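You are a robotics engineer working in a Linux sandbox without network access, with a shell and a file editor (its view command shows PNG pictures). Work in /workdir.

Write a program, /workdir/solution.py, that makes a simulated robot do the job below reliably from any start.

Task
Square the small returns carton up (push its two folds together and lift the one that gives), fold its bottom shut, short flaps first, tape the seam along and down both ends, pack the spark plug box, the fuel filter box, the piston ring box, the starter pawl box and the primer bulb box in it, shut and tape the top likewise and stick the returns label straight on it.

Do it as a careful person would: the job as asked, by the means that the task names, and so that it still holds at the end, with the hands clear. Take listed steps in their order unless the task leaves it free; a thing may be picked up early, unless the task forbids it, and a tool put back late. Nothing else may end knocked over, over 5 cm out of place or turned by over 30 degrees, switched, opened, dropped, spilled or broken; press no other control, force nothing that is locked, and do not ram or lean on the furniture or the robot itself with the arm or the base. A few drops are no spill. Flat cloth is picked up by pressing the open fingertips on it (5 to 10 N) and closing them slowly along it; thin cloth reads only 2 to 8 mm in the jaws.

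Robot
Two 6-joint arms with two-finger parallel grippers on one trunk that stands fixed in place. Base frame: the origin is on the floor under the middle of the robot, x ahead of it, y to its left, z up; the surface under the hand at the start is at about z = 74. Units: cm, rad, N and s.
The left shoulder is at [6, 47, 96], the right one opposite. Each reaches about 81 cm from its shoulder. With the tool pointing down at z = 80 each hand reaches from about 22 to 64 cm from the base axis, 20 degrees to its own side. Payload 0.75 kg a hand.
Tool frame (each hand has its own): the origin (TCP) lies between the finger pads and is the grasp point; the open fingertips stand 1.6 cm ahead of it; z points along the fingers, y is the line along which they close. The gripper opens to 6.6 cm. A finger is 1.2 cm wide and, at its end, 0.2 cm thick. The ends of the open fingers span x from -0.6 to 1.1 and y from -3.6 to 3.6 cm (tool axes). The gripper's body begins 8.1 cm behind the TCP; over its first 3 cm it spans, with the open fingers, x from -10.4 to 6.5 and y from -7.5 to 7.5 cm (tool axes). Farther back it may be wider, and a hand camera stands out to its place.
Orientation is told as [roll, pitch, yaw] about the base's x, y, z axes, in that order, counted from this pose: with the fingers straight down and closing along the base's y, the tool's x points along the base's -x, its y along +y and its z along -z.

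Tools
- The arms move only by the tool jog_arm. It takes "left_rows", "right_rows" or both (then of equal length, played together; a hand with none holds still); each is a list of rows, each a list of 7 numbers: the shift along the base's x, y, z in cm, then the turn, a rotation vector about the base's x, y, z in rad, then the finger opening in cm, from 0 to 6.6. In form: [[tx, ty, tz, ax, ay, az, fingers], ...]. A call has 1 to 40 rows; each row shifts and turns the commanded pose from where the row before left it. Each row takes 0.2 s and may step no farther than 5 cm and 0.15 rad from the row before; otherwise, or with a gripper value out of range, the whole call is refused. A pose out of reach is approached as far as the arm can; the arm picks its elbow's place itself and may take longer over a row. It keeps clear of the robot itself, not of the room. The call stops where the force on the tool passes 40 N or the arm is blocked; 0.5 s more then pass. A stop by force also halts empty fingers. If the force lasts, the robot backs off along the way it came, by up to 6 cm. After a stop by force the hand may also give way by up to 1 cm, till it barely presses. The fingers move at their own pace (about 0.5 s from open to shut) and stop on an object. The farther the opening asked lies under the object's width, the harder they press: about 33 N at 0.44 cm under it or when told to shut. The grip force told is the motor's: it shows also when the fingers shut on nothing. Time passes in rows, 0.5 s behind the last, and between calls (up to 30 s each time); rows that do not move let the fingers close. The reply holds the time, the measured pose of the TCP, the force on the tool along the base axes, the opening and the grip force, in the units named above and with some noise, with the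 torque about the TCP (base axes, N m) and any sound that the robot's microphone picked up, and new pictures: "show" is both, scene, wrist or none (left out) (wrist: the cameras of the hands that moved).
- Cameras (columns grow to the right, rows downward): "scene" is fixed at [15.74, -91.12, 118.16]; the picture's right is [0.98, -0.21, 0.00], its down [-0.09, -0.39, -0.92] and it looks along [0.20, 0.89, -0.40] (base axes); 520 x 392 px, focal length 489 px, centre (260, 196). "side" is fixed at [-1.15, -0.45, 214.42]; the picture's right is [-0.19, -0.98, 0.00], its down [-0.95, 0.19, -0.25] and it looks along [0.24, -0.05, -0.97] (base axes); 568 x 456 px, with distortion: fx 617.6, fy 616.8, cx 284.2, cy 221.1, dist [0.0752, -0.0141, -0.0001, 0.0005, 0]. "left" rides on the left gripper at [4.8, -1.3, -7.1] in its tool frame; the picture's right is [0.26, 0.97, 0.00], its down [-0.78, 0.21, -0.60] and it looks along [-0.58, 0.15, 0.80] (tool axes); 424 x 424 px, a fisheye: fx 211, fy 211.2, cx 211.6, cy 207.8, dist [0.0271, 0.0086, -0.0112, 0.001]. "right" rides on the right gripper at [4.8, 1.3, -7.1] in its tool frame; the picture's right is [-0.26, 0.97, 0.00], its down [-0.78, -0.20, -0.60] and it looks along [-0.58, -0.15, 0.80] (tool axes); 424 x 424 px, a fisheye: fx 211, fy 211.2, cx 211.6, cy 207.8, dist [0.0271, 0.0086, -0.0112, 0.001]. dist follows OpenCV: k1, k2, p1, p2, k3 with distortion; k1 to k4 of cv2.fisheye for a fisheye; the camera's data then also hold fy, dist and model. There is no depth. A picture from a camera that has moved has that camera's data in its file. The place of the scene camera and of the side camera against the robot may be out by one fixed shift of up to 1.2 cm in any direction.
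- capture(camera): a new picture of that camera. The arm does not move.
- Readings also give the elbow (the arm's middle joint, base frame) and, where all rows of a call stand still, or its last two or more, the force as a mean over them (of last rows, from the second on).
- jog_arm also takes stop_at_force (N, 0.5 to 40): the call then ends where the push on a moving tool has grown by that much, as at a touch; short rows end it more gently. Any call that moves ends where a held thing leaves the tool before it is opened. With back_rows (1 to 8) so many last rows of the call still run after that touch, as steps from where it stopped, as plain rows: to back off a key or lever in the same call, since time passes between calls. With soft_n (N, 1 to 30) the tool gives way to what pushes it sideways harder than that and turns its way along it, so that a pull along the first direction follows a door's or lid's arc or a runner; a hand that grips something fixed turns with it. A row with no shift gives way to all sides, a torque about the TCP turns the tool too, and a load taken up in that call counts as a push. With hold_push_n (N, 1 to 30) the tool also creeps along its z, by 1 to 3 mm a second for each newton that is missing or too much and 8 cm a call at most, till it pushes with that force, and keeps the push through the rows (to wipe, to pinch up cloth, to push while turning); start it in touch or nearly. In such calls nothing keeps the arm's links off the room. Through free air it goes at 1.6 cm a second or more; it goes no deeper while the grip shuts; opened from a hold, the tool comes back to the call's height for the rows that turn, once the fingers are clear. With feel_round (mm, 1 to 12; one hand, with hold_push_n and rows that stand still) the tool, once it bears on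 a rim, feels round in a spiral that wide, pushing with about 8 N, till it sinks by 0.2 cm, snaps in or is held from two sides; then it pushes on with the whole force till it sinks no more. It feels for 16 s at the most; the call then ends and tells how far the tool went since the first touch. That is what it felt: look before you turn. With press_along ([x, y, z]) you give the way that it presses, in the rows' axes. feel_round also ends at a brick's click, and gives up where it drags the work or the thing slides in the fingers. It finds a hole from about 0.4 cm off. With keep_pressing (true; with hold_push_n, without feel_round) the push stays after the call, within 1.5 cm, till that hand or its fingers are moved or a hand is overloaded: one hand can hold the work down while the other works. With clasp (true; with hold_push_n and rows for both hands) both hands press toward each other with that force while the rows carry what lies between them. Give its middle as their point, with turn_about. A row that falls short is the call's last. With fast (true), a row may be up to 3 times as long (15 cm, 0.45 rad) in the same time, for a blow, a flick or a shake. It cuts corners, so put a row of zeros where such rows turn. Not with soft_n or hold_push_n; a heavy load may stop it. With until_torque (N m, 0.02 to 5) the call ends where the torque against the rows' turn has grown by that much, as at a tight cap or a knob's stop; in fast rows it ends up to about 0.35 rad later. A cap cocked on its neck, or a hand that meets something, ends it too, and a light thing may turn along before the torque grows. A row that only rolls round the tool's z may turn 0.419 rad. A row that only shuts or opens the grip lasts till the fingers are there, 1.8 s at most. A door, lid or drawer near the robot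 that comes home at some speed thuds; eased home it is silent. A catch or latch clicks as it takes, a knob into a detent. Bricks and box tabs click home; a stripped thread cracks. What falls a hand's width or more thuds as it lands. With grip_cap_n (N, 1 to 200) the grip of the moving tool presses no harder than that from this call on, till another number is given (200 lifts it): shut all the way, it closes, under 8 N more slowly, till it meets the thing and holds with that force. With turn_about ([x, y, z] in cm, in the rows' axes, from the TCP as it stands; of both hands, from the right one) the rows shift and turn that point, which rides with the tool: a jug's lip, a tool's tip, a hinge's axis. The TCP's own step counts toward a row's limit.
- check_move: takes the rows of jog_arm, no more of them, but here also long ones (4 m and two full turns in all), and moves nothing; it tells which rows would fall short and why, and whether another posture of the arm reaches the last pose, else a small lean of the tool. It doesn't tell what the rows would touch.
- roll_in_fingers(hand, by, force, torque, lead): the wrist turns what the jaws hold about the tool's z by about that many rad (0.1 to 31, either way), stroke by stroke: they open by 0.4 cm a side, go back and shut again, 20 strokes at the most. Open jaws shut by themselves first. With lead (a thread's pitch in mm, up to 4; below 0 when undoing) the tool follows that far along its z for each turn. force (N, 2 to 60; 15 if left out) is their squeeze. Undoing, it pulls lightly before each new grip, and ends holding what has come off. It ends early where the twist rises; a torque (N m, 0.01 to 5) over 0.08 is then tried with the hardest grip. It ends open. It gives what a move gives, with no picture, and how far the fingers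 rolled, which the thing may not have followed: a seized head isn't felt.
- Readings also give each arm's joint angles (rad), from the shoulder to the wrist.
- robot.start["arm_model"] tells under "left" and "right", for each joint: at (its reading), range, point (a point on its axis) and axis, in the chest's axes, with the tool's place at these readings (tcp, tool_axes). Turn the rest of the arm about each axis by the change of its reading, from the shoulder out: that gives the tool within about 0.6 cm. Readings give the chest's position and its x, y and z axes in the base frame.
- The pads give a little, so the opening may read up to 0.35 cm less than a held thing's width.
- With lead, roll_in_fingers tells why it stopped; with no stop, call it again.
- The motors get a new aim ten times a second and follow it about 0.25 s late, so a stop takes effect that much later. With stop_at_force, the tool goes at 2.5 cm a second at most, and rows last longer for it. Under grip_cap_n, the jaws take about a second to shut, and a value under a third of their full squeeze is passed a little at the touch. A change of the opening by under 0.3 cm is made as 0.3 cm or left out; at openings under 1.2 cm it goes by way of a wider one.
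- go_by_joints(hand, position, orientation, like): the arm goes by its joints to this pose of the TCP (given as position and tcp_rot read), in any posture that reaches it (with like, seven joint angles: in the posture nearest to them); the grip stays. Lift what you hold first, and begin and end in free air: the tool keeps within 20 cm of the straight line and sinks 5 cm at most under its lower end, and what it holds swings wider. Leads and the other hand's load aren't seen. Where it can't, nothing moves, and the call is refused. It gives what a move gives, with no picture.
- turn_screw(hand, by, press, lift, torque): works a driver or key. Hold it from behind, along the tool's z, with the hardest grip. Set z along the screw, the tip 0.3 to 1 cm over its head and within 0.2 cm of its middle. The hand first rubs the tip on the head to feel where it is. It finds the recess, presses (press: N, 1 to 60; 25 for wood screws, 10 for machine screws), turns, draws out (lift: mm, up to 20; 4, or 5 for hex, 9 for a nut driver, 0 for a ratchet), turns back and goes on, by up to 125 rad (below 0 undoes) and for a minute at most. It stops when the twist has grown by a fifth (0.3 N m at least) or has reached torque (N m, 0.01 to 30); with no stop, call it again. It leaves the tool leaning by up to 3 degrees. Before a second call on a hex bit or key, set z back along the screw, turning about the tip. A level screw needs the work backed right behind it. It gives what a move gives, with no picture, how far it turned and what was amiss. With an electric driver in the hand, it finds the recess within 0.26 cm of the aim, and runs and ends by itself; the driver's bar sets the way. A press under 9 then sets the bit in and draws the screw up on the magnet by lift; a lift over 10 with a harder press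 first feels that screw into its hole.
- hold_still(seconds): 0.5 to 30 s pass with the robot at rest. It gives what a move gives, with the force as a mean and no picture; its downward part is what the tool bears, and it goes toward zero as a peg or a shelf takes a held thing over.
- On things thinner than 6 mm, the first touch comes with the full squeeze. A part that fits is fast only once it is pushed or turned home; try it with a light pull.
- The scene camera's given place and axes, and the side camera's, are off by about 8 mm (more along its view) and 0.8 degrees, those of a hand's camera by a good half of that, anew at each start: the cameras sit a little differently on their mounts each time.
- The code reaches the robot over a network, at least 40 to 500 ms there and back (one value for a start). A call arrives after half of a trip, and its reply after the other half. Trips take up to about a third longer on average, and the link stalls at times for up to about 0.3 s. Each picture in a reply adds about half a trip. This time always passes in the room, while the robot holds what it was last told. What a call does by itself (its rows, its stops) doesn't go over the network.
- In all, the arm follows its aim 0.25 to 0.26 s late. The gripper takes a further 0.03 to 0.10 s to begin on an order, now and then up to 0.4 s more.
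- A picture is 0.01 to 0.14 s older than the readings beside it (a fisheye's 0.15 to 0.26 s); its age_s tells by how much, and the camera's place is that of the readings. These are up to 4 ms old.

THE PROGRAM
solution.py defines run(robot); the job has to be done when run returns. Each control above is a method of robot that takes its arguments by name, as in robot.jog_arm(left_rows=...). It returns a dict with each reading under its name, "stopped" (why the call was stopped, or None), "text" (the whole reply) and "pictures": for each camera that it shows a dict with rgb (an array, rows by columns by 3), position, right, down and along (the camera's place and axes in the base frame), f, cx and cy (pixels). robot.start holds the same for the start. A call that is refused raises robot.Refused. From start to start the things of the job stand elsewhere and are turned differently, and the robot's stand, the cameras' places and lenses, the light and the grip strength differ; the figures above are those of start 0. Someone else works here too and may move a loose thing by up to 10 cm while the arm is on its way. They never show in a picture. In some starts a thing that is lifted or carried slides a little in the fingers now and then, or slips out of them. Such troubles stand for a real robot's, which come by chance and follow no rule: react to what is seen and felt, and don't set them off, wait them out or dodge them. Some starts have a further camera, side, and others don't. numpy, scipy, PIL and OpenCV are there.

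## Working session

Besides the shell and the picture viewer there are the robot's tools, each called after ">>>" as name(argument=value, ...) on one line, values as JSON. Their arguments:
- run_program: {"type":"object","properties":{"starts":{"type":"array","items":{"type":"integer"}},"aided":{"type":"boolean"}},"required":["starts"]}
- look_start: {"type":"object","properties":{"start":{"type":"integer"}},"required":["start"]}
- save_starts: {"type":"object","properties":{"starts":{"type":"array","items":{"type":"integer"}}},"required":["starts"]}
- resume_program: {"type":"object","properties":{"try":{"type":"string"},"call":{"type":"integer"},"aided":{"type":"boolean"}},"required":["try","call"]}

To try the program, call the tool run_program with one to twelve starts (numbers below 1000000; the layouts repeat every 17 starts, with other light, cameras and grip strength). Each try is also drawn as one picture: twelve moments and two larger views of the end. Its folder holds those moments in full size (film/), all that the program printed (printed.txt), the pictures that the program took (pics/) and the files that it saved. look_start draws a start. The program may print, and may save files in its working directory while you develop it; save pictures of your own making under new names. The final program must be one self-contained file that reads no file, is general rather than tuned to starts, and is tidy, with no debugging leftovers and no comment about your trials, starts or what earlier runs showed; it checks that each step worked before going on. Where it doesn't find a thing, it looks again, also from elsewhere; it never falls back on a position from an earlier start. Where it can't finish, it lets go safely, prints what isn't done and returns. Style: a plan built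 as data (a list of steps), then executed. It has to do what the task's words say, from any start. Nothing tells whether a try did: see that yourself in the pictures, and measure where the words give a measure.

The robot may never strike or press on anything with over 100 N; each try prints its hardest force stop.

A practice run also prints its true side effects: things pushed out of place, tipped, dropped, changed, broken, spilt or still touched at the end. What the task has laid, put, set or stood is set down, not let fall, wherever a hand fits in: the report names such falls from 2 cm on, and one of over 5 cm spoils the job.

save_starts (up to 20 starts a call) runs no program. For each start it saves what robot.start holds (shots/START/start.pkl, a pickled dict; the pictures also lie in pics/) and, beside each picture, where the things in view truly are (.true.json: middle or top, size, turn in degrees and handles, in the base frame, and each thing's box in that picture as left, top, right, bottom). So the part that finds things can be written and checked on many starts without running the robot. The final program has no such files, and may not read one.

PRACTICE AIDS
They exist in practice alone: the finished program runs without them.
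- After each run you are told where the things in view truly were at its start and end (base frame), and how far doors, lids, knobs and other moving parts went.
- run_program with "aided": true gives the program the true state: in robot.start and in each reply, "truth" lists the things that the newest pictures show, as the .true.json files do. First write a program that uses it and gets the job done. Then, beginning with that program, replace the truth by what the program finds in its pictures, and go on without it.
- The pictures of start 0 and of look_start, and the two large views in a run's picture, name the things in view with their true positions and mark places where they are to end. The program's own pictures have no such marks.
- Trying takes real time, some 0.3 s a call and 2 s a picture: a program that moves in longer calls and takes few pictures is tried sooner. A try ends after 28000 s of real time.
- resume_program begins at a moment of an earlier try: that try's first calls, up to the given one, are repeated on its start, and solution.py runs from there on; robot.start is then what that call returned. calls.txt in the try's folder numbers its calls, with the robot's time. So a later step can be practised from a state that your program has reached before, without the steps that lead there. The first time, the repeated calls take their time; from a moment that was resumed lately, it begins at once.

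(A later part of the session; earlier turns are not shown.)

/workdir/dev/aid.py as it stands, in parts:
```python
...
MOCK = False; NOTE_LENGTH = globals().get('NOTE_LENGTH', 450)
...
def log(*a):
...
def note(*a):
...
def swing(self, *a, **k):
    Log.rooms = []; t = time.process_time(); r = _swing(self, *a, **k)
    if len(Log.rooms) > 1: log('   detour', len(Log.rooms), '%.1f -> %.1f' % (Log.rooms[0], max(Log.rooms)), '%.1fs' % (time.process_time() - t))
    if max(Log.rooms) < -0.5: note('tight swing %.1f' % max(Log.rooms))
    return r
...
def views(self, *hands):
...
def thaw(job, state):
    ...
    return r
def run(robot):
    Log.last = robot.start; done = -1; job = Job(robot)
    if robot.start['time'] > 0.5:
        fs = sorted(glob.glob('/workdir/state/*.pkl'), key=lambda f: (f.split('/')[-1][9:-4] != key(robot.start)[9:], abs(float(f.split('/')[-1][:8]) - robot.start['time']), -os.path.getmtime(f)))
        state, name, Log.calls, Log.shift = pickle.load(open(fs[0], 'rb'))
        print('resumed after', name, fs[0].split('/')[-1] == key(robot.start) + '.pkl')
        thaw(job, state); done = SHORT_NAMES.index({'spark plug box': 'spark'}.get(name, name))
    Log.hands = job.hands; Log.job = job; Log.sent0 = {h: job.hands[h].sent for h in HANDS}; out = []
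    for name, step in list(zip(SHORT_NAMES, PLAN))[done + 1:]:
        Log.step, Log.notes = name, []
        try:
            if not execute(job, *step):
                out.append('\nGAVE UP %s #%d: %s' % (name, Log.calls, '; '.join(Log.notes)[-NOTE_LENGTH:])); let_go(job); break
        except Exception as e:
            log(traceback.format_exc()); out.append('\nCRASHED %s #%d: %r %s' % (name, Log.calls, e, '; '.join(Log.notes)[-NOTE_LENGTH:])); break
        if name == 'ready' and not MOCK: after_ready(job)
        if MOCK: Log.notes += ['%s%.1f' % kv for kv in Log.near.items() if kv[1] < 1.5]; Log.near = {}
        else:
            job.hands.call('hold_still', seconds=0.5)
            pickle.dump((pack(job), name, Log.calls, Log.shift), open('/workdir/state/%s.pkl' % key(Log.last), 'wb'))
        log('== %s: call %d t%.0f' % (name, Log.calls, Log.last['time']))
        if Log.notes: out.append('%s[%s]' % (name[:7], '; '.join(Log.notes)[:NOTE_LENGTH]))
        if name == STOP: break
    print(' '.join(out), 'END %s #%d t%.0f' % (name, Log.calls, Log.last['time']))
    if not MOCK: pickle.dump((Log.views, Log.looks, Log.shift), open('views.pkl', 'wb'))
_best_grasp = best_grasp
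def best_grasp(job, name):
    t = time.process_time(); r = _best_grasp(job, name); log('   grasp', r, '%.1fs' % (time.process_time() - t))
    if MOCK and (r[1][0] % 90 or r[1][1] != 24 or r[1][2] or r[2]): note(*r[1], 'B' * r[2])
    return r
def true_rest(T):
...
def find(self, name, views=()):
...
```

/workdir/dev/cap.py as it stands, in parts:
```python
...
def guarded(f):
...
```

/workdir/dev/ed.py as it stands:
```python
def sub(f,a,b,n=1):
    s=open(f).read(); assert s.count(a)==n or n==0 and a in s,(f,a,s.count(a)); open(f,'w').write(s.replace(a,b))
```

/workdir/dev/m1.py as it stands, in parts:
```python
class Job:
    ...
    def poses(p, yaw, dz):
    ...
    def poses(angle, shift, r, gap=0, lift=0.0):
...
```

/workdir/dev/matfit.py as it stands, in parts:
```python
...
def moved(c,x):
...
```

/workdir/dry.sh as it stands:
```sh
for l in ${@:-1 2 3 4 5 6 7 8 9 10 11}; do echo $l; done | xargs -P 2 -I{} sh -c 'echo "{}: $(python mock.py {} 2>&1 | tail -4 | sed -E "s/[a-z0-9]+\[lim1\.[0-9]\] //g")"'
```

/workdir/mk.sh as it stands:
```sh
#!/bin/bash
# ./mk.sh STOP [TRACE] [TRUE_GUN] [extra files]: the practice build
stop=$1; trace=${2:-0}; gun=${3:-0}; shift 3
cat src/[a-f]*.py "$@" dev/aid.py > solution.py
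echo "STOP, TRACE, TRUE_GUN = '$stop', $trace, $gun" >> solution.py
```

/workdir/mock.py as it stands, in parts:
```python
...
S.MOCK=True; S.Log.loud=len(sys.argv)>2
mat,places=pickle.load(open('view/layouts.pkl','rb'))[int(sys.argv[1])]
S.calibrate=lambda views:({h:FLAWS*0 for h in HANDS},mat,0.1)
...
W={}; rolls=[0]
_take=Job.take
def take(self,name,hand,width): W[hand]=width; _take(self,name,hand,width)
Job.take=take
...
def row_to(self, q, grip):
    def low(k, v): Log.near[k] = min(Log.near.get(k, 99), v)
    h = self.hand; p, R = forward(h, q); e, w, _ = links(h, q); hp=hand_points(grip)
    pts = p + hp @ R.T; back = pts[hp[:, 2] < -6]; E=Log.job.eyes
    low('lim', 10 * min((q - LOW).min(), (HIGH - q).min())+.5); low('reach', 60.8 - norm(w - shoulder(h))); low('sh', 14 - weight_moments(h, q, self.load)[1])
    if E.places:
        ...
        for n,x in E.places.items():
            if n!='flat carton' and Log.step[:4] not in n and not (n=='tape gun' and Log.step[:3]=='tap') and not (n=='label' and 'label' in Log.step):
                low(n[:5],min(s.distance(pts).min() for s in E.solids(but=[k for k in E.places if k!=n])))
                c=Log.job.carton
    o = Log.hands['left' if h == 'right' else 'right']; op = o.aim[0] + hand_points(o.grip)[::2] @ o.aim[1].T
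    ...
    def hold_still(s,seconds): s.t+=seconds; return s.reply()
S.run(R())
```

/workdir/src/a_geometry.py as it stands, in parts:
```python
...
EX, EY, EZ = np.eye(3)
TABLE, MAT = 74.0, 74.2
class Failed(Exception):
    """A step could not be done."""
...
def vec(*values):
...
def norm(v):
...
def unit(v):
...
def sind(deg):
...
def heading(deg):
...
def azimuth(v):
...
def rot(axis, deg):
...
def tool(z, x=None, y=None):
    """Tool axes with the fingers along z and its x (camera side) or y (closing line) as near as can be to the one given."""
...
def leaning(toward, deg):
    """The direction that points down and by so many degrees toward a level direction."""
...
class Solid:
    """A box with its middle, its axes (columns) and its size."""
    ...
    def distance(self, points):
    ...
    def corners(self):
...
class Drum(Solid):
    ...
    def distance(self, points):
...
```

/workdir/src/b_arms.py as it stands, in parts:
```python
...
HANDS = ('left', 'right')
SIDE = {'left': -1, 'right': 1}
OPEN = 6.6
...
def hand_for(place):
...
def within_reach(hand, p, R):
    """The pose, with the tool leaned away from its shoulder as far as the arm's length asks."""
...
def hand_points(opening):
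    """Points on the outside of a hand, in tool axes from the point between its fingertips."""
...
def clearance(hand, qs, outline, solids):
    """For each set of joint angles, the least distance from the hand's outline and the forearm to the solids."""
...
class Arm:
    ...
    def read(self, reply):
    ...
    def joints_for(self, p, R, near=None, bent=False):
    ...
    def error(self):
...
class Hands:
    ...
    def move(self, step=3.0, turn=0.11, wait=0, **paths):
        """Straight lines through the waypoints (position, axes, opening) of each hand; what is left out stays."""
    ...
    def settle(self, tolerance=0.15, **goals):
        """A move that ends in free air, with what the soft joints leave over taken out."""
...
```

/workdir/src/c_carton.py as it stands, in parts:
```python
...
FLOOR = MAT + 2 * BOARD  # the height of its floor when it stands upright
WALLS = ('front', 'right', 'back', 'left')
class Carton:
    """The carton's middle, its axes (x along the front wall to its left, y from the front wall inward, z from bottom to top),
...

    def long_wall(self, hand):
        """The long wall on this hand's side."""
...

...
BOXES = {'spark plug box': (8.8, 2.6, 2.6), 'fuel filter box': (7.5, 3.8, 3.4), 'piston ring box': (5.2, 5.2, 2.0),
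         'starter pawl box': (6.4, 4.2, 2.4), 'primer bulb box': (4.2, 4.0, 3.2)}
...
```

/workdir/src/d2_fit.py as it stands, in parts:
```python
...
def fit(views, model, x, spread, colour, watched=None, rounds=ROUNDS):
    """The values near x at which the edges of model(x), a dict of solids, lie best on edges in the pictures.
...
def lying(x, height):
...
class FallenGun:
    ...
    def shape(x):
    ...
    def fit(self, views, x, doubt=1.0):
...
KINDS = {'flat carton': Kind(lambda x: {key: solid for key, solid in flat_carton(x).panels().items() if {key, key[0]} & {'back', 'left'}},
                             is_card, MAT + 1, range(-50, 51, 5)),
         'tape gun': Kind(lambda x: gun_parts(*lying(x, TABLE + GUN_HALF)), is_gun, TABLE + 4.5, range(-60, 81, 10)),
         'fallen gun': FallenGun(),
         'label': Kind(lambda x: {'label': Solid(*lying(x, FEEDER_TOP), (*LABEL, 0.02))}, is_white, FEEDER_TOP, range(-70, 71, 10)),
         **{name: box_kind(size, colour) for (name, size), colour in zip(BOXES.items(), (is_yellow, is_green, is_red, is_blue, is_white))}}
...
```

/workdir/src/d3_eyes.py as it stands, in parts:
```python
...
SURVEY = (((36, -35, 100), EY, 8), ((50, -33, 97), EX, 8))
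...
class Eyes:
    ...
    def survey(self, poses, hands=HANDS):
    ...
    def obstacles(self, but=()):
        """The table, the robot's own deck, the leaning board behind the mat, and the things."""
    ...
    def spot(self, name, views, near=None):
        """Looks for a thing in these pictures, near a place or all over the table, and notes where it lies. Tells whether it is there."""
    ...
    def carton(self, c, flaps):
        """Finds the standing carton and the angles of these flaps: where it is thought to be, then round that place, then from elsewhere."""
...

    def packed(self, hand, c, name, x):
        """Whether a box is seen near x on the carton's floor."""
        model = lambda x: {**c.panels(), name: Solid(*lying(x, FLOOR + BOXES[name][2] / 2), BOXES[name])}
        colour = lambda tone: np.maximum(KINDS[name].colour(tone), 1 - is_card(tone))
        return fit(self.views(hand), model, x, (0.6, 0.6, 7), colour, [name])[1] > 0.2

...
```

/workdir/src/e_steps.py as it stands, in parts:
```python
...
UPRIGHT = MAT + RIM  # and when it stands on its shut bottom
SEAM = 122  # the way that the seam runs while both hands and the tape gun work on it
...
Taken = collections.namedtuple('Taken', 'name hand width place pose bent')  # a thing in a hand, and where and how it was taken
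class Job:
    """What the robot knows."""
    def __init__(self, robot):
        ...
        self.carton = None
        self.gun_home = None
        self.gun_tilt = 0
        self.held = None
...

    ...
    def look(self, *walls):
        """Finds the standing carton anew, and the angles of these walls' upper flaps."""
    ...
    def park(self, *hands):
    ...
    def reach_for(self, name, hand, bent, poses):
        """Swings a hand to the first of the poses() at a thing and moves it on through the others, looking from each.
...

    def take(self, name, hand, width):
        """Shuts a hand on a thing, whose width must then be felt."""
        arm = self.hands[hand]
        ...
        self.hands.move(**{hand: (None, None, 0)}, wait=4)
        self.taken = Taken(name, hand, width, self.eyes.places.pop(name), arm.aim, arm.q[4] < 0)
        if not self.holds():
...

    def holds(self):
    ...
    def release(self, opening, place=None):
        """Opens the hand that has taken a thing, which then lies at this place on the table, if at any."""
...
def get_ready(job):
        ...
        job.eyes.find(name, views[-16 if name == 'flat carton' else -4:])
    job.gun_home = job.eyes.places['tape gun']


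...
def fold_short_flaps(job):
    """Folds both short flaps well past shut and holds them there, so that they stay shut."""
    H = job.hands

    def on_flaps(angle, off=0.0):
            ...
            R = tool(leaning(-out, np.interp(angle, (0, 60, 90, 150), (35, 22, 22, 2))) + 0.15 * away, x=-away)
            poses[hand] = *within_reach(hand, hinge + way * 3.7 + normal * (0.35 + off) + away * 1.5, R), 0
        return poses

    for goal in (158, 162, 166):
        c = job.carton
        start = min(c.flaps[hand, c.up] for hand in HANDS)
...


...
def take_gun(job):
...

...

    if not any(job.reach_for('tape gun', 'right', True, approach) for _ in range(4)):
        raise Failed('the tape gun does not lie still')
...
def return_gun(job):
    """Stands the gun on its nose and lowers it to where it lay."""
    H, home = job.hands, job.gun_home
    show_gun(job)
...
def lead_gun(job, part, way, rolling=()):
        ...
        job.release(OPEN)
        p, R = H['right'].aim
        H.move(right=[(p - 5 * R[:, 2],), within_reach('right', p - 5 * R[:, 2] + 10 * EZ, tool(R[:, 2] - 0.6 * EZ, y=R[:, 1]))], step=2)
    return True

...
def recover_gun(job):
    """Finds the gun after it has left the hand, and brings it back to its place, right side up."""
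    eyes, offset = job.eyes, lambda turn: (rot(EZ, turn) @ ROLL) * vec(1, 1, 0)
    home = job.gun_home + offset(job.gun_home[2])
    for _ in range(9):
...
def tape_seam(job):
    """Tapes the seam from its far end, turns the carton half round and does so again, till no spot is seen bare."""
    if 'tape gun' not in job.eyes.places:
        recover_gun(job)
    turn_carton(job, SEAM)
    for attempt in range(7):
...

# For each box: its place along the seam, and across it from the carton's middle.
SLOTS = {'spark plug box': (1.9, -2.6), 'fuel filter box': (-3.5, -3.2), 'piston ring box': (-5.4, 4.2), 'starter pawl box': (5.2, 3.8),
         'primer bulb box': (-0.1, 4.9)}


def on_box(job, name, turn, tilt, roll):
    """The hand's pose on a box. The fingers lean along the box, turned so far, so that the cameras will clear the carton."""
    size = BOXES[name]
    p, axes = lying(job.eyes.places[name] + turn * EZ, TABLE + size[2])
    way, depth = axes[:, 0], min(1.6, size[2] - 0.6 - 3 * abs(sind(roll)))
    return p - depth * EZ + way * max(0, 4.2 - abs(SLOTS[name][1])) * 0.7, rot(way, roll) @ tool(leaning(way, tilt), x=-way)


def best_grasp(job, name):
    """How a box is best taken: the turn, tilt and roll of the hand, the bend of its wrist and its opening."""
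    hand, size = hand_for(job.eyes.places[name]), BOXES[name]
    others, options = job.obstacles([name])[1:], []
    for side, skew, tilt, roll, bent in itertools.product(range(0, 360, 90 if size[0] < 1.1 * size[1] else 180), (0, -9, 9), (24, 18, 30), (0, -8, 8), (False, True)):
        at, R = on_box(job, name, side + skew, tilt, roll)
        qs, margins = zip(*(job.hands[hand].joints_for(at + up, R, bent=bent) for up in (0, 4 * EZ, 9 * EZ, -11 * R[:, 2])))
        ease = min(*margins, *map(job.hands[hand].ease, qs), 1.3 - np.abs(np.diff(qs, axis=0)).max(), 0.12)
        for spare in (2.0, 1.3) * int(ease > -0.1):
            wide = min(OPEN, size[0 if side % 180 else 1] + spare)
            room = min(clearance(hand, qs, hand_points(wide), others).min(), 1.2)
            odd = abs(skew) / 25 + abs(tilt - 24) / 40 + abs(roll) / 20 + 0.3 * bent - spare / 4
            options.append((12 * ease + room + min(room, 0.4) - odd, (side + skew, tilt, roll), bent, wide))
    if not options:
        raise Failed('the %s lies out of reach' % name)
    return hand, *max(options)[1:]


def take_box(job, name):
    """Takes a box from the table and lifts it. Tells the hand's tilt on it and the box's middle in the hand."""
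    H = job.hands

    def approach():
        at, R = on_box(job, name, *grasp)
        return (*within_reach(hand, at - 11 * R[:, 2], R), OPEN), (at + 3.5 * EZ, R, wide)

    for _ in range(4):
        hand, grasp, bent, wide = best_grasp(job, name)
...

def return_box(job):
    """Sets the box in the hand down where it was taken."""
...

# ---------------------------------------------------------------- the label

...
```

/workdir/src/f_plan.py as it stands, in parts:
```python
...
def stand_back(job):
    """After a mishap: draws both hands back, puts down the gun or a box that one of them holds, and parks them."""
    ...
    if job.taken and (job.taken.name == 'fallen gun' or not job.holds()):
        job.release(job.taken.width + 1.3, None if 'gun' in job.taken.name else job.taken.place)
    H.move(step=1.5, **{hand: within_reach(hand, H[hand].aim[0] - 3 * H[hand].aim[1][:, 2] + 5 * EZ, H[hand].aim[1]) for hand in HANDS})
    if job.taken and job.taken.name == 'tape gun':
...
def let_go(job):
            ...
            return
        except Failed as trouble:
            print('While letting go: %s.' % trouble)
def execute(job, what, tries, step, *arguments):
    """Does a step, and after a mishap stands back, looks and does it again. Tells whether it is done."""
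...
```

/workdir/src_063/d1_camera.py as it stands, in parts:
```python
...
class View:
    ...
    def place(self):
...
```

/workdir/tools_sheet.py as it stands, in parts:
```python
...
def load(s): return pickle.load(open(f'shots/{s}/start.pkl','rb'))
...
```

View /workdir/view/a.png

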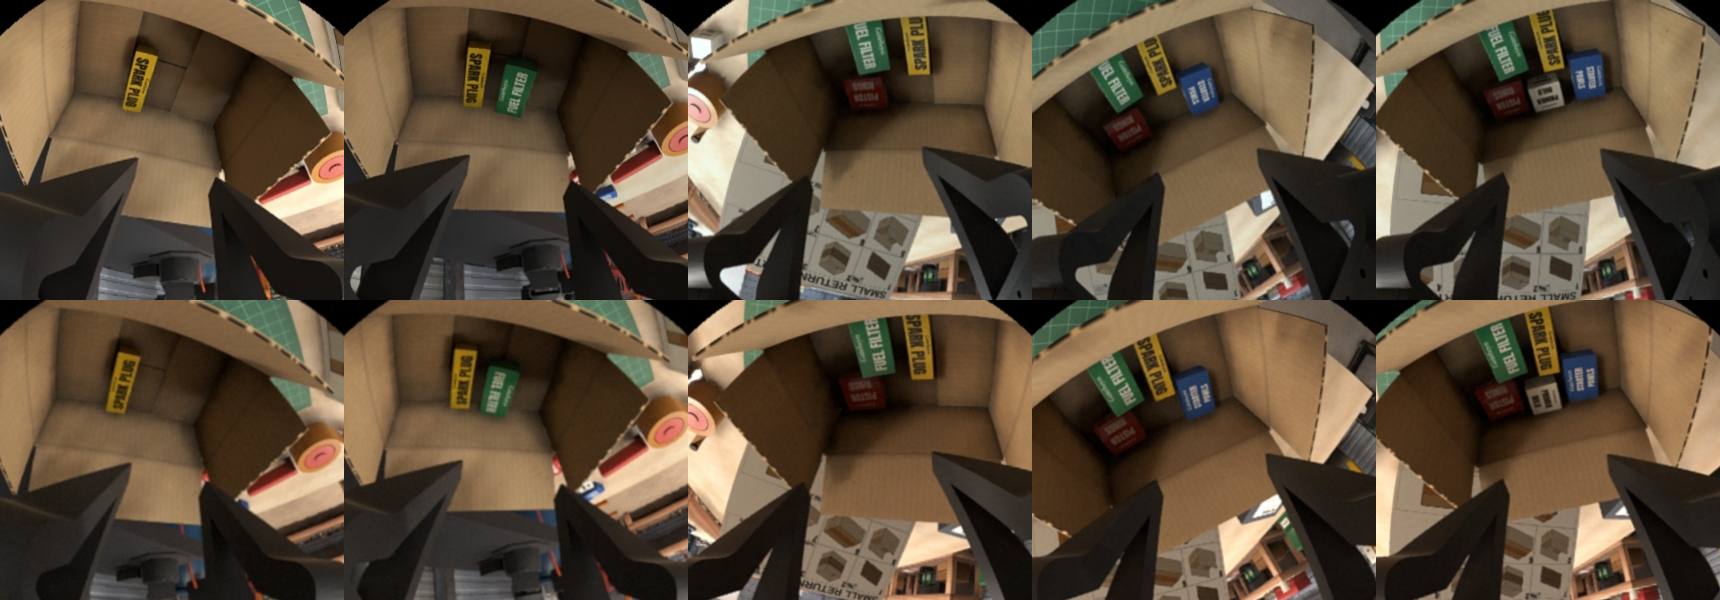

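```bash
cd /workdir && python - <<'EOF'
exec(open('dev/ed.py').read())
f='src/e_steps.py'
s=open(f).read()
a=s.index("# For each box: its place along"); b=s.index('# ---------------------------------------------------------------- the label')
s=s[:a]+'''# For each box: its place along the seam, and across it from the carton's middle.
SLOTS = {'spark plug box': (1.0, -2.6), 'fuel filter box': (-4.0, -3.2), 'piston ring box': (-5.4, 4.2), 'starter pawl box': (5.4, 3.8),
         'primer bulb box': (-0.1, 4.9)}
Grasp = collections.namedtuple('Grasp', 'room hand turn tilt roll onward bent wide')


def on_box(job, name, grasp):
    """The hand's pose on a box, turned so far from along it. The fingers lean that way, and grip so far onward from its middle."""
    size = BOXES[name]
    p, axes = lying(job.eyes.places[name] + grasp.turn * EZ, TABLE + size[2])
    way, depth = axes[:, 0], min(1.6, size[2] - 0.6 - 3 * abs(sind(grasp.roll)))
    return p - depth * EZ + way * grasp.onward, rot(way, grasp.roll) @ tool(leaning(way, grasp.tilt), x=-way)


def best_grasp(job, name, tilts, rolls, onwards, shifts):
    """The best grasp of these kinds on a box that is then to go through these shifts."""
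    hand, size = hand_for(job.eyes.places[name]), BOXES[name]
    arm, others, options = job.hands[hand], job.obstacles([name])[1:], []
    sides = range(0, 360, 90 if size[0] < 1.1 * size[1] else 180)
    for side, skew, tilt, roll, onward, bent in itertools.product(sides, (0, -9, 9), tilts, rolls, onwards, (False, True)):
        grasp = Grasp(0, hand, side + skew, tilt, roll, onward, bent, OPEN)
        at, R = on_box(job, name, grasp)
        qs, margins = zip(*(arm.joints_for(at + shift, R, bent=bent) for shift in (-11 * R[:, 2], 4 * EZ, 0, *shifts)))
        ease = min(*margins, *map(arm.ease, qs), 1.3 - np.abs(np.diff(qs, axis=0)).max(), 0.12)
        for spare in (2.0, 1.3) * int(ease > -0.1):
            wide = min(OPEN, size[0 if side % 180 else 1] + spare)
            room = min(clearance(hand, qs, hand_points(wide), others).min(), 1.2)
            odd = abs(skew) / 25 + abs(tilt - 24) / 40 + abs(roll) / 20 + 0.3 * bent - spare / 4
            options.append((12 * ease + room + 3 * min(room, 0.4) - odd, grasp._replace(room=room, wide=wide)))
    return max(options, default=(0, grasp._replace(room=-9)))[1]


def take_box(job, name, grasp, shifts):
    """Takes a box from the table and leads it through these shifts, unless it is seen to have been moved. Tells its middle in the hand."""
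    H, hand = job.hands, grasp.hand

    def approach():
        at, R = on_box(job, name, grasp)
        return (*within_reach(hand, at - 11 * R[:, 2], R), OPEN), (at + 3.5 * EZ, R, grasp.wide)

    if grasp.room < -0.7:
        raise Failed('there is no room to take the %s' % name)
    if not job.reach_for(name, hand, grasp.bent, approach):
        return None
    (at, R), box = on_box(job, name, grasp), KINDS[name].shape(job.eyes.places[name])['box']
    H.move(**{hand: [(at + 2.6 * EZ, R), (at,)]}, step=1.2, wait=1)
    if H[hand].error[2] > 0.8:
        raise Failed('the fingers do not get down beside the %s' % name)
    H.settle(**{hand: ()})
    job.take(name, hand, *BOXES[name])
    H[hand].cargo = (box.corners() - at) @ R
    H.move(**{hand: [within_reach(hand, at + shift, R) for shift in shifts]}, step=2)
    return R.T @ (box.p - at)


def set_box_down(job, shift):
    """Sets the box in the hand down on the table, shifted so far from where it was taken."""
    H, (_, hand, width, place, (at, R), bent) = job.hands, job.taken
    H.swing(**{hand: within_reach(hand, at + shift + 6 * EZ, R)}, bent=bent)
    H.move(**{hand: (at + shift + 0.2 * EZ, R)}, step=1.2, wait=1)
    job.release(width + 1.3, place + shift)
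    H.move(**{hand: within_reach(hand, at + shift + 9 * EZ, R)})


def fetch_box(job, name):
    """Takes a box so that the cameras will clear the carton. One that has got too near other things for that is first put back where it lay.
    Tells the hand's tilt on it and its middle in the hand."""
    for _ in range(6):
        back, end = (job.homes[name] - job.eyes.places[name]) * vec(1, 1, 0), BOXES[name][0] / 2 - 1.3
        grasp = best_grasp(job, name, (24, 18, 30), (0, -8, 8), [0.7 * max(0, 4.2 - abs(SLOTS[name][1]))], [9 * EZ])
        if grasp.room > 0.4 or norm(back) < 2:
            inside = take_box(job, name, grasp, [9 * EZ])
            if inside is not None:
                return grasp.tilt, inside
        else:
            shifts = [EZ + 2 * unit(back), 6 * EZ + 0.6 * back, 6 * EZ + back]
            if take_box(job, name, best_grasp(job, name, (-20, 0, 20, 40), (0, -10, 10, -18, 18), (0, -end, end), shifts), shifts) is not None:
                set_box_down(job, back)
    raise Failed('the %s does not lie still' % name)


def find_box(job, name):
    """Looks for a box that has left the hand: on the table, in the carton from both sides, and farther afield."""
    eyes, c = job.eyes, job.carton
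    if eyes.spot(name, eyes.survey(SURVEY)):
        return
    outside = [Solid(middle + 11 * out, tool(EZ, x=out), (20, 50, 1)) for middle, out, _, _ in map(c.wall, WALLS)]
    for hand in HANDS:
        far = SIDE[hand] * c.across
        R = tool(leaning(far, 24), x=-far)
        job.hands.swing(**{hand: (*within_reach(hand, c.p + 3 * far - 19 * R[:, 2], R), OPEN)})
        x, support = KINDS[name].find(eyes.views(hand), c.p[:2] - 16, c.p[:2] + 16, outside)
        job.park(hand)
        if support > 0.22:
            eyes.places[name] = x
            return
    eyes.find(name, eyes.views())


def pack_box(job, name):
    """Takes a box and sets it down in its slot on the carton's floor, or beside it where another box is in the way."""
    H, eyes, c, size, (s, t) = job.hands, job.eyes, job.carton, BOXES[name], SLOTS[name]
    if name not in eyes.places:
        find_box(job, name)
    if not c.surrounds(eyes.places[name]):
        tilt, inside = fetch_box(job, name)
        hand, far, slot = job.taken.hand, np.sign(t) * c.across, c.p + s * c.seam + t * c.across
        R = rot(c.across, 3.3 * s) @ tool(leaning(far, tilt), x=-far)
        at = vec(*slot[:2], FLOOR + size[2] / 2 + abs(sind(3.3 * s)) * size[1] / 2 + 0.3) - R @ inside
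        way_out = [within_reach(hand, at + 3.5 * EZ - back * R[:, 2], R) for back in (1, 9, 18)]
        H.swing(**{hand: way_out[2]})
        H.settle(**{hand: way_out[1]})
        for aside in vec(0, 1, -1, 0)[:, None] * np.sign(s) * c.seam:
            H.move(**{hand: [(way_out[0][0] + aside, way_out[0][1]), (at + aside, R)]}, step=1.2, wait=1)
            if H[hand].error[2] < 1.0:
                break
        if not job.holds():
            raise Failed('the %s has left the hand' % name)
        job.release(job.taken.width + 0.9, vec(*(slot + aside)[:2], azimuth(c.across)))
        H.move(**{hand: way_out}, step=2, wait=1)
        if not eyes.packed(hand, c, name) and eyes.spot(name, eyes.survey(SURVEY)) and not c.surrounds(eyes.places[name]):
            raise Failed('the %s lies outside the carton' % name)
    job.park()
    job.look()
    del eyes.places[name]


'''+s[b:]
open(f,'w').write(s)
sub('src/d3_eyes.py', '''    def packed(self, hand, c, name, x):
        """Whether a box is seen near x on the carton's floor."""''', '''    def packed(self, hand, c, name):
        """Whether a box is seen at its place on the carton's floor."""''')
sub('src/d3_eyes.py', "fit(self.views(hand), model, x, (0.6, 0.6, 7)", "fit(self.views(hand), model, self.places[name], (0.6, 0.6, 7)")
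sub('src/c_carton.py', '''    def long_wall(self, hand):''', '''    def surrounds(self, place):
        return all((vec(*place[:2], middle[2]) - middle) @ out < 0 for middle, out, _, _ in map(self.wall, WALLS))

    def long_wall(self, hand):''')
# homes
sub(f, "        self.gun_home = None\n", "        self.homes = {}\n")
sub(f, "    job.gun_home = job.eyes.places['tape gun']", "    job.homes = dict(job.eyes.places)")
sub(f, "H, home = job.hands, job.gun_home", "H, home = job.hands, job.homes['tape gun']")
sub(f, "home = job.gun_home + offset(job.gun_home[2])", "home = job.homes['tape gun'] + offset(job.homes['tape gun'][2])")
sub(f, '''    def take(self, name, hand, width):
        """Shuts a hand on a thing, whose width must then be felt."""''', '''    def take(self, name, hand, *widths):
        """Shuts a hand on a thing, one of whose widths must then be felt."""''')
sub(f, '''        self.taken = Taken(name, hand, width, self''', '''        width = min(widths, key=lambda width: abs(width - arm.opening))
        self.taken = Taken(name, hand, width, self''')
sub(f, '''        p, R = H['right'].aim
        H.move(right=[(p - 5 * R[:, 2],), within_reach('right', p - 5 * R[:, 2] + 10 * EZ, tool(R[:, 2] - 0.6 * EZ, y=R[:, 1]))], step=2)
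''', '''        p, R = H['right'].aim
        H.move(right=[(p - 5 * R[:, 2],), within_reach('right', p - 6 * R[:, 2] + 6 * EZ, R)], step=2)
''')
sub(f, '''    if 'tape gun' not in job.eyes.places:
        recover_gun(job)
''', '''    if 'tape gun' not in job.eyes.places and not execute(job, 'bring the tape gun back', 3, recover_gun):
        stand_back(job)
''')
sub(f, '''    if not any(job.reach_for('tape gun', 'right', True, approach) for _ in range(4)):''', '''    if 'tape gun' not in job.eyes.places:
        raise Failed('the tape gun is not at its place')
    if not any(job.reach_for('tape gun', 'right', True, approach) for _ in range(4)):''')
# short flaps
sub(f, '''    """Folds both short flaps well past shut and holds them there, so that they stay shut."""''', '''    """Folds both short flaps well past shut and holds them there, so that they stay shut.
    Where one is far ahead of the other, that hand backs the carton instead."""''')
sub(f, '''            poses[hand] = *within_reach(hand, hinge + way * 3.7 + normal * (0.35 + off) + away * 1.5, R), 0
''', '''            at = hinge + way * np.interp(angle, (10, 70), (5.3, 3.7)) + normal * (0.35 + off)
            if c.flaps[hand, c.up] > start + 40:
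                at, R = hinge - 1.5 * EZ + out * (0.5 + off), tool(leaning(-out, 35) + 0.15 * away, x=-away)
            poses[hand] = *within_reach(hand, at + away * 1.5, R), 0
''')
sub(f, "    for goal in (158, 162, 166):\n", "    for goal in (158, 162, 165, 168):\n")
g='src/f_plan.py'
sub(g, '''        job.release(job.taken.width + 1.3, None if 'gun' in job.taken.name else job.taken.place)
''', '''        job.release(job.taken.width + 1.3, job.taken.place if job.taken.name == 'label' else None)
    for hand in HANDS:
        H[hand].bias = np.zeros(6)
''')
sub(g, "        return_box(job)", "        set_box_down(job, np.zeros(3))")
sub(g, "except Failed as trouble:", "except Exception as trouble:", 2)
sub('dev/aid.py', '''def best_grasp(job, name):
    t = time.process_time(); r = _best_grasp(job, name); log('   grasp', r, '%.1fs' % (time.process_time() - t))
    if MOCK and (r[1][0] % 90 or r[1][1] != 24 or r[1][2] or r[2]): note(*r[1], 'B' * r[2])
''', '''def best_grasp(job, name, *a):
    t = time.process_time(); r = _best_grasp(job, name, *a); log('   grasp', r, '%.1fs' % (time.process_time() - t))
    if MOCK and (r.turn % 90 or r.tilt != 24 or r.roll or r.bent) or r.room < 0.5 or len(a[0]) > 3: note('grasp %.1f' % r.room, *r[2:5], 'B' * r.bent)
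''')
sub('dev/aid.py', "def run(robot):\n", '''def guarded(step):
    def new(*a):
        try: return step(*a)
        except Failed: raise
        except Exception as e: log(traceback.format_exc()); note('CRASH %r' % e); raise
    return new
def run(robot):
''')
sub('dev/aid.py', "if not execute(job, *step):", "if not execute(job, *step[:2], guarded(step[2]), *step[3:]):")
sub('dev/aid.py', "        thaw(job, state);", "        thaw(job, state); job.homes = job.homes or {**job.eyes.places, 'tape gun': job.gun_home};")
EOF
grep -n "gun_home" src/*.py dev/drop.py mock.py; ./mk.sh none 0 0; sh dry.sh
```

```text
1: Trying to pack the spark plug box: take() takes 4 positional arguments but 6 were given.
Trying to pack the spark plug box: take() takes 4 positional arguments but 6 were given.
open[tape 1.0; spark0.6; prime1.0] stand[spark0.6] tape1[ok|.........; ok|ok; lim1.3] over[prime1.3] 
GAVE UP spark #233: CRASH TypeError('take() takes 4 positional arguments but 6 were given'); CRASH TypeError('take() takes 4 positional arguments but 6 were given'); CRASH TypeError('take() takes 4 positional arguments but 6 were given'); CRASH TypeError('take() takes 4 positional arguments but 6 were given'); CRASH TypeError('take() takes 4 positional arguments but 6 were given') END spark #235 t623
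2: Trying to pack the spark plug box: take() takes 4 positional arguments but 6 were given.
Trying to pack the spark plug box: take() takes 4 positional arguments but 6 were given.
open[spark0.6; prime0.6] tape1[ok|.........; ok|ok; lim1.2] over[prime1.3] 
GAVE UP spark #233: CRASH TypeError('take() takes 4 positional arguments but 6 were given'); CRASH TypeError('take() takes 4 positional arguments but 6 were given'); CRASH TypeError('take() takes 4 positional arguments but 6 were given'); CRASH TypeError('take() takes 4 positional arguments but 6 were given'); CRASH TypeError('take() takes 4 positional arguments but 6 were given') END spark #235 t645
3: Trying to pack the spark plug box: take() takes 4 positional arguments but 6 were given.
Trying to pack the spark plug box: take() takes 4 positional arguments but 6 were given.
open[label1.5; prime1.1] square[lim1.4; plat0.3] tape1[ok|.........; ok|ok; lim1.3] over[prime1.2] 
GAVE UP spark #233: 4 -8 ; CRASH TypeError('take() takes 4 positional arguments but 6 were given'); grasp 1.2 0 24 -8 ; CRASH TypeError('take() takes 4 positional arguments but 6 were given'); grasp 1.2 0 24 -8 ; CRASH TypeError('take() takes 4 positional arguments but 6 were given'); grasp 1.2 0 24 -8 ; CRASH TypeError('take() takes 4 positional arguments but 6 were given'); grasp 1.2 0 24 -8 ; CRASH TypeError('take() takes 4 positional arguments but 6 were given') END spark #235 t654
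4: Trying to pack the spark plug box: take() takes 4 positional arguments but 6 were given.
Trying to pack the spark plug box: take() takes 4 positional arguments but 6 were given.
open[prime1.0] tape1[ok|.........; ok|ok; lim1.3] over[prime1.0] 
GAVE UP spark #233: CRASH TypeError('take() takes 4 positional arguments but 6 were given'); CRASH TypeError('take() takes 4 positional arguments but 6 were given'); CRASH TypeError('take() takes 4 positional arguments but 6 were given'); CRASH TypeError('take() takes 4 positional arguments but 6 were given'); CRASH TypeError('take() takes 4 positional arguments but 6 were given') END spark #235 t636
5: Trying to pack the spark plug box: take() takes 4 positional arguments but 6 were given.
Trying to pack the spark plug box: take() takes 4 positional arguments but 6 were given.
tape1[ok|.........; ok|ok; lim1.2] 
GAVE UP spark #233: CRASH TypeError('take() takes 4 positional arguments but 6 were given'); CRASH TypeError('take() takes 4 positional arguments but 6 were given'); CRASH TypeError('take() takes 4 positional arguments but 6 were given'); CRASH TypeError('take() takes 4 positional arguments but 6 were given'); CRASH TypeError('take() takes 4 positional arguments but 6 were given') END spark #235 t649
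6: Trying to pack the spark plug box: take() takes 4 positional arguments but 6 were given.
Trying to pack the spark plug box: take() takes 4 positional arguments but 6 were given.
open[fuel 0.5; pisto0.7] stand[fuel 1.2] tape1[ok|.........; ok|ok; lim1.3] over[fuel 1.1] 
GAVE UP spark #233: CRASH TypeError('take() takes 4 positional arguments but 6 were given'); CRASH TypeError('take() takes 4 positional arguments but 6 were given'); CRASH TypeError('take() takes 4 positional arguments but 6 were given'); CRASH TypeError('take() takes 4 positional arguments but 6 were given'); CRASH TypeError('take() takes 4 positional arguments but 6 were given') END spark #235 t671
7: Trying to pack the spark plug box: take() takes 4 positional arguments but 6 were given.
Trying to pack the spark plug box: take() takes 4 positional arguments but 6 were given.
open[tape 0.3; prime1.0] square[lim1.4; plat0.6; board0.6] tape1[ok|.........; ok|ok; lim1.3] 
GAVE UP spark #233: 2 0 24 8 ; CRASH TypeError('take() takes 4 positional arguments but 6 were given'); grasp 1.2 0 24 8 ; CRASH TypeError('take() takes 4 positional arguments but 6 were given'); grasp 1.2 0 24 8 ; CRASH TypeError('take() takes 4 positional arguments but 6 were given'); grasp 1.2 0 24 8 ; CRASH TypeError('take() takes 4 positional arguments but 6 were given'); grasp 1.2 0 24 8 ; CRASH TypeError('take() takes 4 positional arguments but 6 were given') END spark #235 t680
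8: Trying to pack the spark plug box: take() takes 4 positional arguments but 6 were given.
Trying to pack the spark plug box: take() takes 4 positional arguments but 6 were given.
tape1[ok|.........; ok|ok; lim1.3] 
GAVE UP spark #233: CRASH TypeError('take() takes 4 positional arguments but 6 were given'); CRASH TypeError('take() takes 4 positional arguments but 6 were given'); CRASH TypeError('take() takes 4 positional arguments but 6 were given'); CRASH TypeError('take() takes 4 positional arguments but 6 were given'); CRASH TypeError('take() takes 4 positional arguments but 6 were given') END spark #235 t663
9: Trying to pack the spark plug box: take() takes 4 positional arguments but 6 were given.
Trying to pack the spark plug box: take() takes 4 positional arguments but 6 were given.
open[fuel 0.5; prime0.6] tape1[ok|.........; ok|ok; lim1.2] over[fuel 1.1] 
GAVE UP spark #233: CRASH TypeError('take() takes 4 positional arguments but 6 were given'); CRASH TypeError('take() takes 4 positional arguments but 6 were given'); CRASH TypeError('take() takes 4 positional arguments but 6 were given'); CRASH TypeError('take() takes 4 positional arguments but 6 were given'); CRASH TypeError('take() takes 4 positional arguments but 6 were given') END spark #235 t635
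10: Trying to pack the spark plug box: take() takes 4 positional arguments but 6 were given.
Trying to pack the spark plug box: take() takes 4 positional arguments but 6 were given.
open[pisto1.1; prime0.4] tape1[ok|.........; ok|ok; lim1.2] over[label0.1] 
GAVE UP spark #233:  ; CRASH TypeError('take() takes 4 positional arguments but 6 were given'); grasp 0.4 180 30 0 ; CRASH TypeError('take() takes 4 positional arguments but 6 were given'); grasp 0.4 180 30 0 ; CRASH TypeError('take() takes 4 positional arguments but 6 were given'); grasp 0.4 180 30 0 ; CRASH TypeError('take() takes 4 positional arguments but 6 were given'); grasp 0.4 180 30 0 ; CRASH TypeError('take() takes 4 positional arguments but 6 were given') END spark #235 t625
11: Trying to pack the spark plug box: take() takes 4 positional arguments but 6 were given.
Trying to pack the spark plug box: take() takes 4 positional arguments but 6 were given.
open[fuel 0.5; prime0.7] tape1[ok|.........; ok|ok; lim1.2] over[fuel 1.1] 
GAVE UP spark #233: 2 0 18 8 ; CRASH TypeError('take() takes 4 positional arguments but 6 were given'); grasp 1.2 0 18 8 ; CRASH TypeError('take() takes 4 positional arguments but 6 were given'); grasp 1.2 0 18 8 ; CRASH TypeError('take() takes 4 positional arguments but 6 were given'); grasp 1.2 0 18 8 ; CRASH TypeError('take() takes 4 positional arguments but 6 were given'); grasp 1.2 0 18 8 ; CRASH TypeError('take() takes 4 positional arguments but 6 were given') END spark #235 t672
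```

```bash
cd /workdir && python - <<'EOF'
exec(open('dev/ed.py').read())
sub('mock.py', "def take(self,name,hand,width): W[hand]=width; _take(self,name,hand,width)", "def take(self,name,hand,*w): W[hand]=w[len(w)//2]; _take(self,name,hand,*w)")
sub('mock.py', "S.run(R())", "if __name__=='__main__': S.run(R())")
EOF
sh dry.sh 1 | cut -c1-600
```

```text
1: open[tape 1.0; spark0.6; prime1.0] stand[spark0.6] tape1[ok|.........; ok|ok; lim1.3] over[prime1.3] spark[label1.1] fuel[grasp 1.2 189 24 -8 ] primer[grasp 1.2 0 18 0 ] tape2[ok|.........; ok|ok; lim1.3] END label3 #433 t1111
```

```bash
cd /workdir && cat > dev/mc_box.py <<'EOF'
import sys; sys.argv=['mock.py','1']; sys.path.insert(0,'.')
from mock import *
L=pickle.load(open('view/layouts.pkl','rb')); rng=np.random.default_rng(1); np.set_printoptions(precision=1)
job=Job(R()); out=[]
for k in range(70):
    lay=1+k%11; m,P=L[lay]; job.eyes.mat=m; job.eyes.places={n:x for n,x in P.items() if n!='flat carton'}
    job.carton=Carton(job.spot+UPRIGHT*EZ,rot(EZ,SEAM)); job.carton.flaps.update({('front',1):-23,('back',1):-23})
    name=list(SLOTS)[rng.integers(5)]
    for n in list(SLOTS)[:list(SLOTS).index(name)]: del job.eyes.places[n]
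    home=P[name]; others=job.obstacles([name])[1:]
    while True:
        x=home+heading(rng.uniform(0,360))*rng.uniform(5,10); b=KINDS[name].shape(x)['box']
        pts=b.p+(rng.uniform(-1,1,(400,3)).clip(-.8,.8)/.8*b.half)@b.R.T
        if min(s.distance(pts).min() for s in others)>0.8 and x[0]>m[0]-16: break
    job.eyes.places[name]=x; back=(home-x)*vec(1,1,0); end=BOXES[name][0]/2-1.3
    g=S._best_grasp(job, name, (24, 18, 30), (0, -8, 8), [0.7 * max(0, 4.2 - abs(SLOTS[name][1]))], [9 * EZ])
    if g.room<=0.4:
        t=time.time(); shifts = [EZ + 2 * unit(back), 6 * EZ + 0.6 * back, 6 * EZ + back]
        f=S._best_grasp(job, name, (-20, 0, 20, 40), (0, -10, 10, -18, 18), (0, -end, end), shifts)
        print(lay,name[:6],x,'gap %.1f'%min(s.distance(pts).min() for s in others),'%.1f -> %.1f'%(g.room,f.room),f[2:7],'%.0fs'%(time.time()-t))
EOF
python dev/mc_box.py
```

```text
(no output)
```

```bash
cd /workdir && sed -i 's/if min(s.distance(pts).min() for s in others)>0.8 and x\[0\]>m\[0\]-16: break/tries+=1\n        if 0.7<min(s.distance(pts).min() for s in others)<2.2+tries\/100 and x[0]>m[0]-16: break/; s/    home=P\[name\];/    tries=0; home=P[name];/' dev/mc_box.py && python dev/mc_box.py
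```

```text
1 spark  [ 44.5  38.6 -99. ] gap 2.1 0.2 -> 1.2 (171, 20, 0, -3.1000000000000005, False) 4s
7 spark  [ 36.6  38.3 165. ] gap 1.2 0.4 -> 1.1 (180, 0, 0, 0, False) 4s
4 piston [ 36.1 -26.8  47. ] gap 1.1 0.2 -> 0.3 (270, 20, 0, -1.3, False) 7s
10 fuel f [ 38.8  34.6 -97. ] gap 1.4 0.1 -> 0.9 (180, 20, 0, -2.45, False) 4s
2 starte [ 40.7 -36.2 -83. ] gap 1.0 -0.1 -> 1.2 (171, 20, 0, -1.9000000000000001, False) 3s
3 fuel f [  41.8   46.2 -115. ] gap 1.7 0.2 -> 1.2 (0, 40, 0, -2.45, False) 4s
```

```bash
cd /workdir && grep "== sp" runs/063_start42/log.txt; grep "== primer" runs/063_start36/log.txt; ./mk.sh short2 0 0; cat > /tmp/x.py <<'EOF'
import pickle,glob
print(len(glob.glob('/workdir/state/*.pkl')))
EOF
python /tmp/x.py; grep -n "thaw(job, state)" dev/aid.py
```

```text
== spread: call 340 t750
== spark: call 363 t786
== primer: call 456 t951
694
188:def thaw(job, state):
225:        thaw(job, state); job.homes = job.homes or {**job.eyes.places, 'tape gun': job.gun_home}; done = SHORT_NAMES.index({'spark plug box': 'spark'}.get(name, name))
```

>>> resume_program(try="063_start42", call=363, aided=true)

```text
start 42: the program ran to its end; ended at 1025 s after 118 calls; force stops 0; side effects: none; picture: runs/068_start42/film.png
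truly, at the start (base frame, cm): small returns carton middle [42.0, 11.6, 74.4], turned -78.0 degrees; spark plug box middle [28.6, 40.2, 75.3], turned -65.0 degrees; small returns carton inside top [37.6, 10.7, 82.0], turned -78.0 degrees; fuel filter box middle [43.2, 37.0, 75.7], turned -46.0 degrees; piston ring box middle [30.2, -23.0, 75.0], turned -11.0 degrees; starter pawl box middle [29.1, -30.6, 75.2], turned 13.0 degrees; primer bulb box middle [31.9, -41.1, 75.6], turned -17.0 degrees; returns label middle [58.3, 35.8, 81.5], turned -69.0 degrees; small returns carton back bottom flap middle [36.4, -4.9, 75.3], turned to 0.0 degrees (shut 90.0, open 0.0); small returns carton back wall middle [45.1, -3.1, 75.3], turned to 178.0 degrees (shut 90.0, open 0.0); small returns carton front bottom flap middle [33.3, 9.7, 74.4], turned to 0.0 degrees (shut 90.0, open 0.0); small returns carton back top flap middle [53.8, -1.2, 75.3], turned to 0.0 degrees (shut 90.0, open 0.0); small returns carton left bottom flap middle [33.0, 13.3, 75.0], turned to 0.0 degrees (shut 90.0, open 0.0); small returns carton left wall middle [41.3, 15.0, 75.0], turned to 2.0 degrees (shut 90.0, open 0.0); red tape gun middle [53.4, -26.1, 76.9], turned 10.0 degrees; small returns carton front top flap middle [50.7, 13.4, 74.4], turned to 0.0 degrees (shut 90.0, open 0.0)
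truly, at the end (base frame, cm): small returns carton middle [32.6, -2.6, 79.4], turned 122.0 degrees; spark plug box middle [35.5, 1.8, 75.9], turned -147.0 degrees; small returns carton inside top [39.1, 1.5, 75.0], turned 122.0 degrees; fuel filter box middle [38.7, -3.5, 76.6], turned 32.0 degrees; piston ring box middle [45.5, -0.6, 75.9], turned -57.0 degrees; starter pawl box middle [39.1, 8.7, 76.1], turned -149.0 degrees; primer bulb box middle [43.2, 4.6, 76.1], turned -58.0 degrees; returns label middle [58.3, 35.8, 81.5], turned -69.0 degrees; small returns carton front top flap middle [31.4, -3.4, 88.1], turned to -21.0 degrees (shut 90.0, open 0.0); small returns carton right top flap middle [35.1, 8.0, 83.9], turned to 92.7 degrees (shut 90.0, open 0.0); small returns carton right wall middle [33.0, 11.2, 79.4], turned to 87.6 degrees (shut 90.0, open 0.0); small returns carton left top flap middle [42.7, -4.6, 83.9], turned to 92.8 degrees (shut 90.0, open 0.0); small returns carton back top flap middle [46.7, 7.0, 87.9], turned to -26.2 degrees (shut 90.0, open 0.0); small returns carton left wall middle [44.9, -7.7, 79.4], turned to 87.6 degrees (shut 90.0, open 0.0); small returns carton back wall middle [45.3, 6.1, 79.4], turned to 92.4 degrees (shut 90.0, open 0.0); small returns carton front bottom flap middle [35.8, -0.6, 74.4], turned to 90.1 degrees (shut 90.0, open 0.0)
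truly, parts that move: small returns carton back bottom flap turns from 90 (shut) to 0 (open) degrees: 0 at the start, -1.5 to 90.4 on the way, 90 at the end; small returns carton back wall turns from 90 (shut) to 0 (open) degrees: 178 at the start, 46.8 to 178 on the way, 92.4 at the end; small returns carton front bottom flap turns from 90 (shut) to 0 (open) degrees: 0 at the start, -1.5 to 90.4 on the way, 90.1 at the end; small returns carton back top flap turns from 90 (shut) to 0 (open) degrees: 0 at the start, -56.2 to 1.4 on the way, -26.2 at the end; small returns carton left bottom flap turns from 90 (shut) to 0 (open) degrees: 0 at the start, 0 to 154 on the way, 89.8 at the end; small returns carton left wall turns from 90 (shut) to 0 (open) degrees: 2 at the start, 2 to 133.2 on the way, 87.6 at the end; small returns carton front top flap turns from 90 (shut) to 0 (open) degrees: 0 at the start, -47.1 to 2.8 on the way, -21 at the end; small returns carton left top flap turns from 90 (shut) to 0 (open) degrees: 0 at the start, 0 to 152.7 on the way, 92.8 at the end
resumed after spark True
fuel[moved fuel f [ 7.1 -1.7 -1.4]; grasp 0.3 189 30 0 B; grasp 1.2 180 20 0 ] short2[/93/93] END short2 #481 t1025
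```

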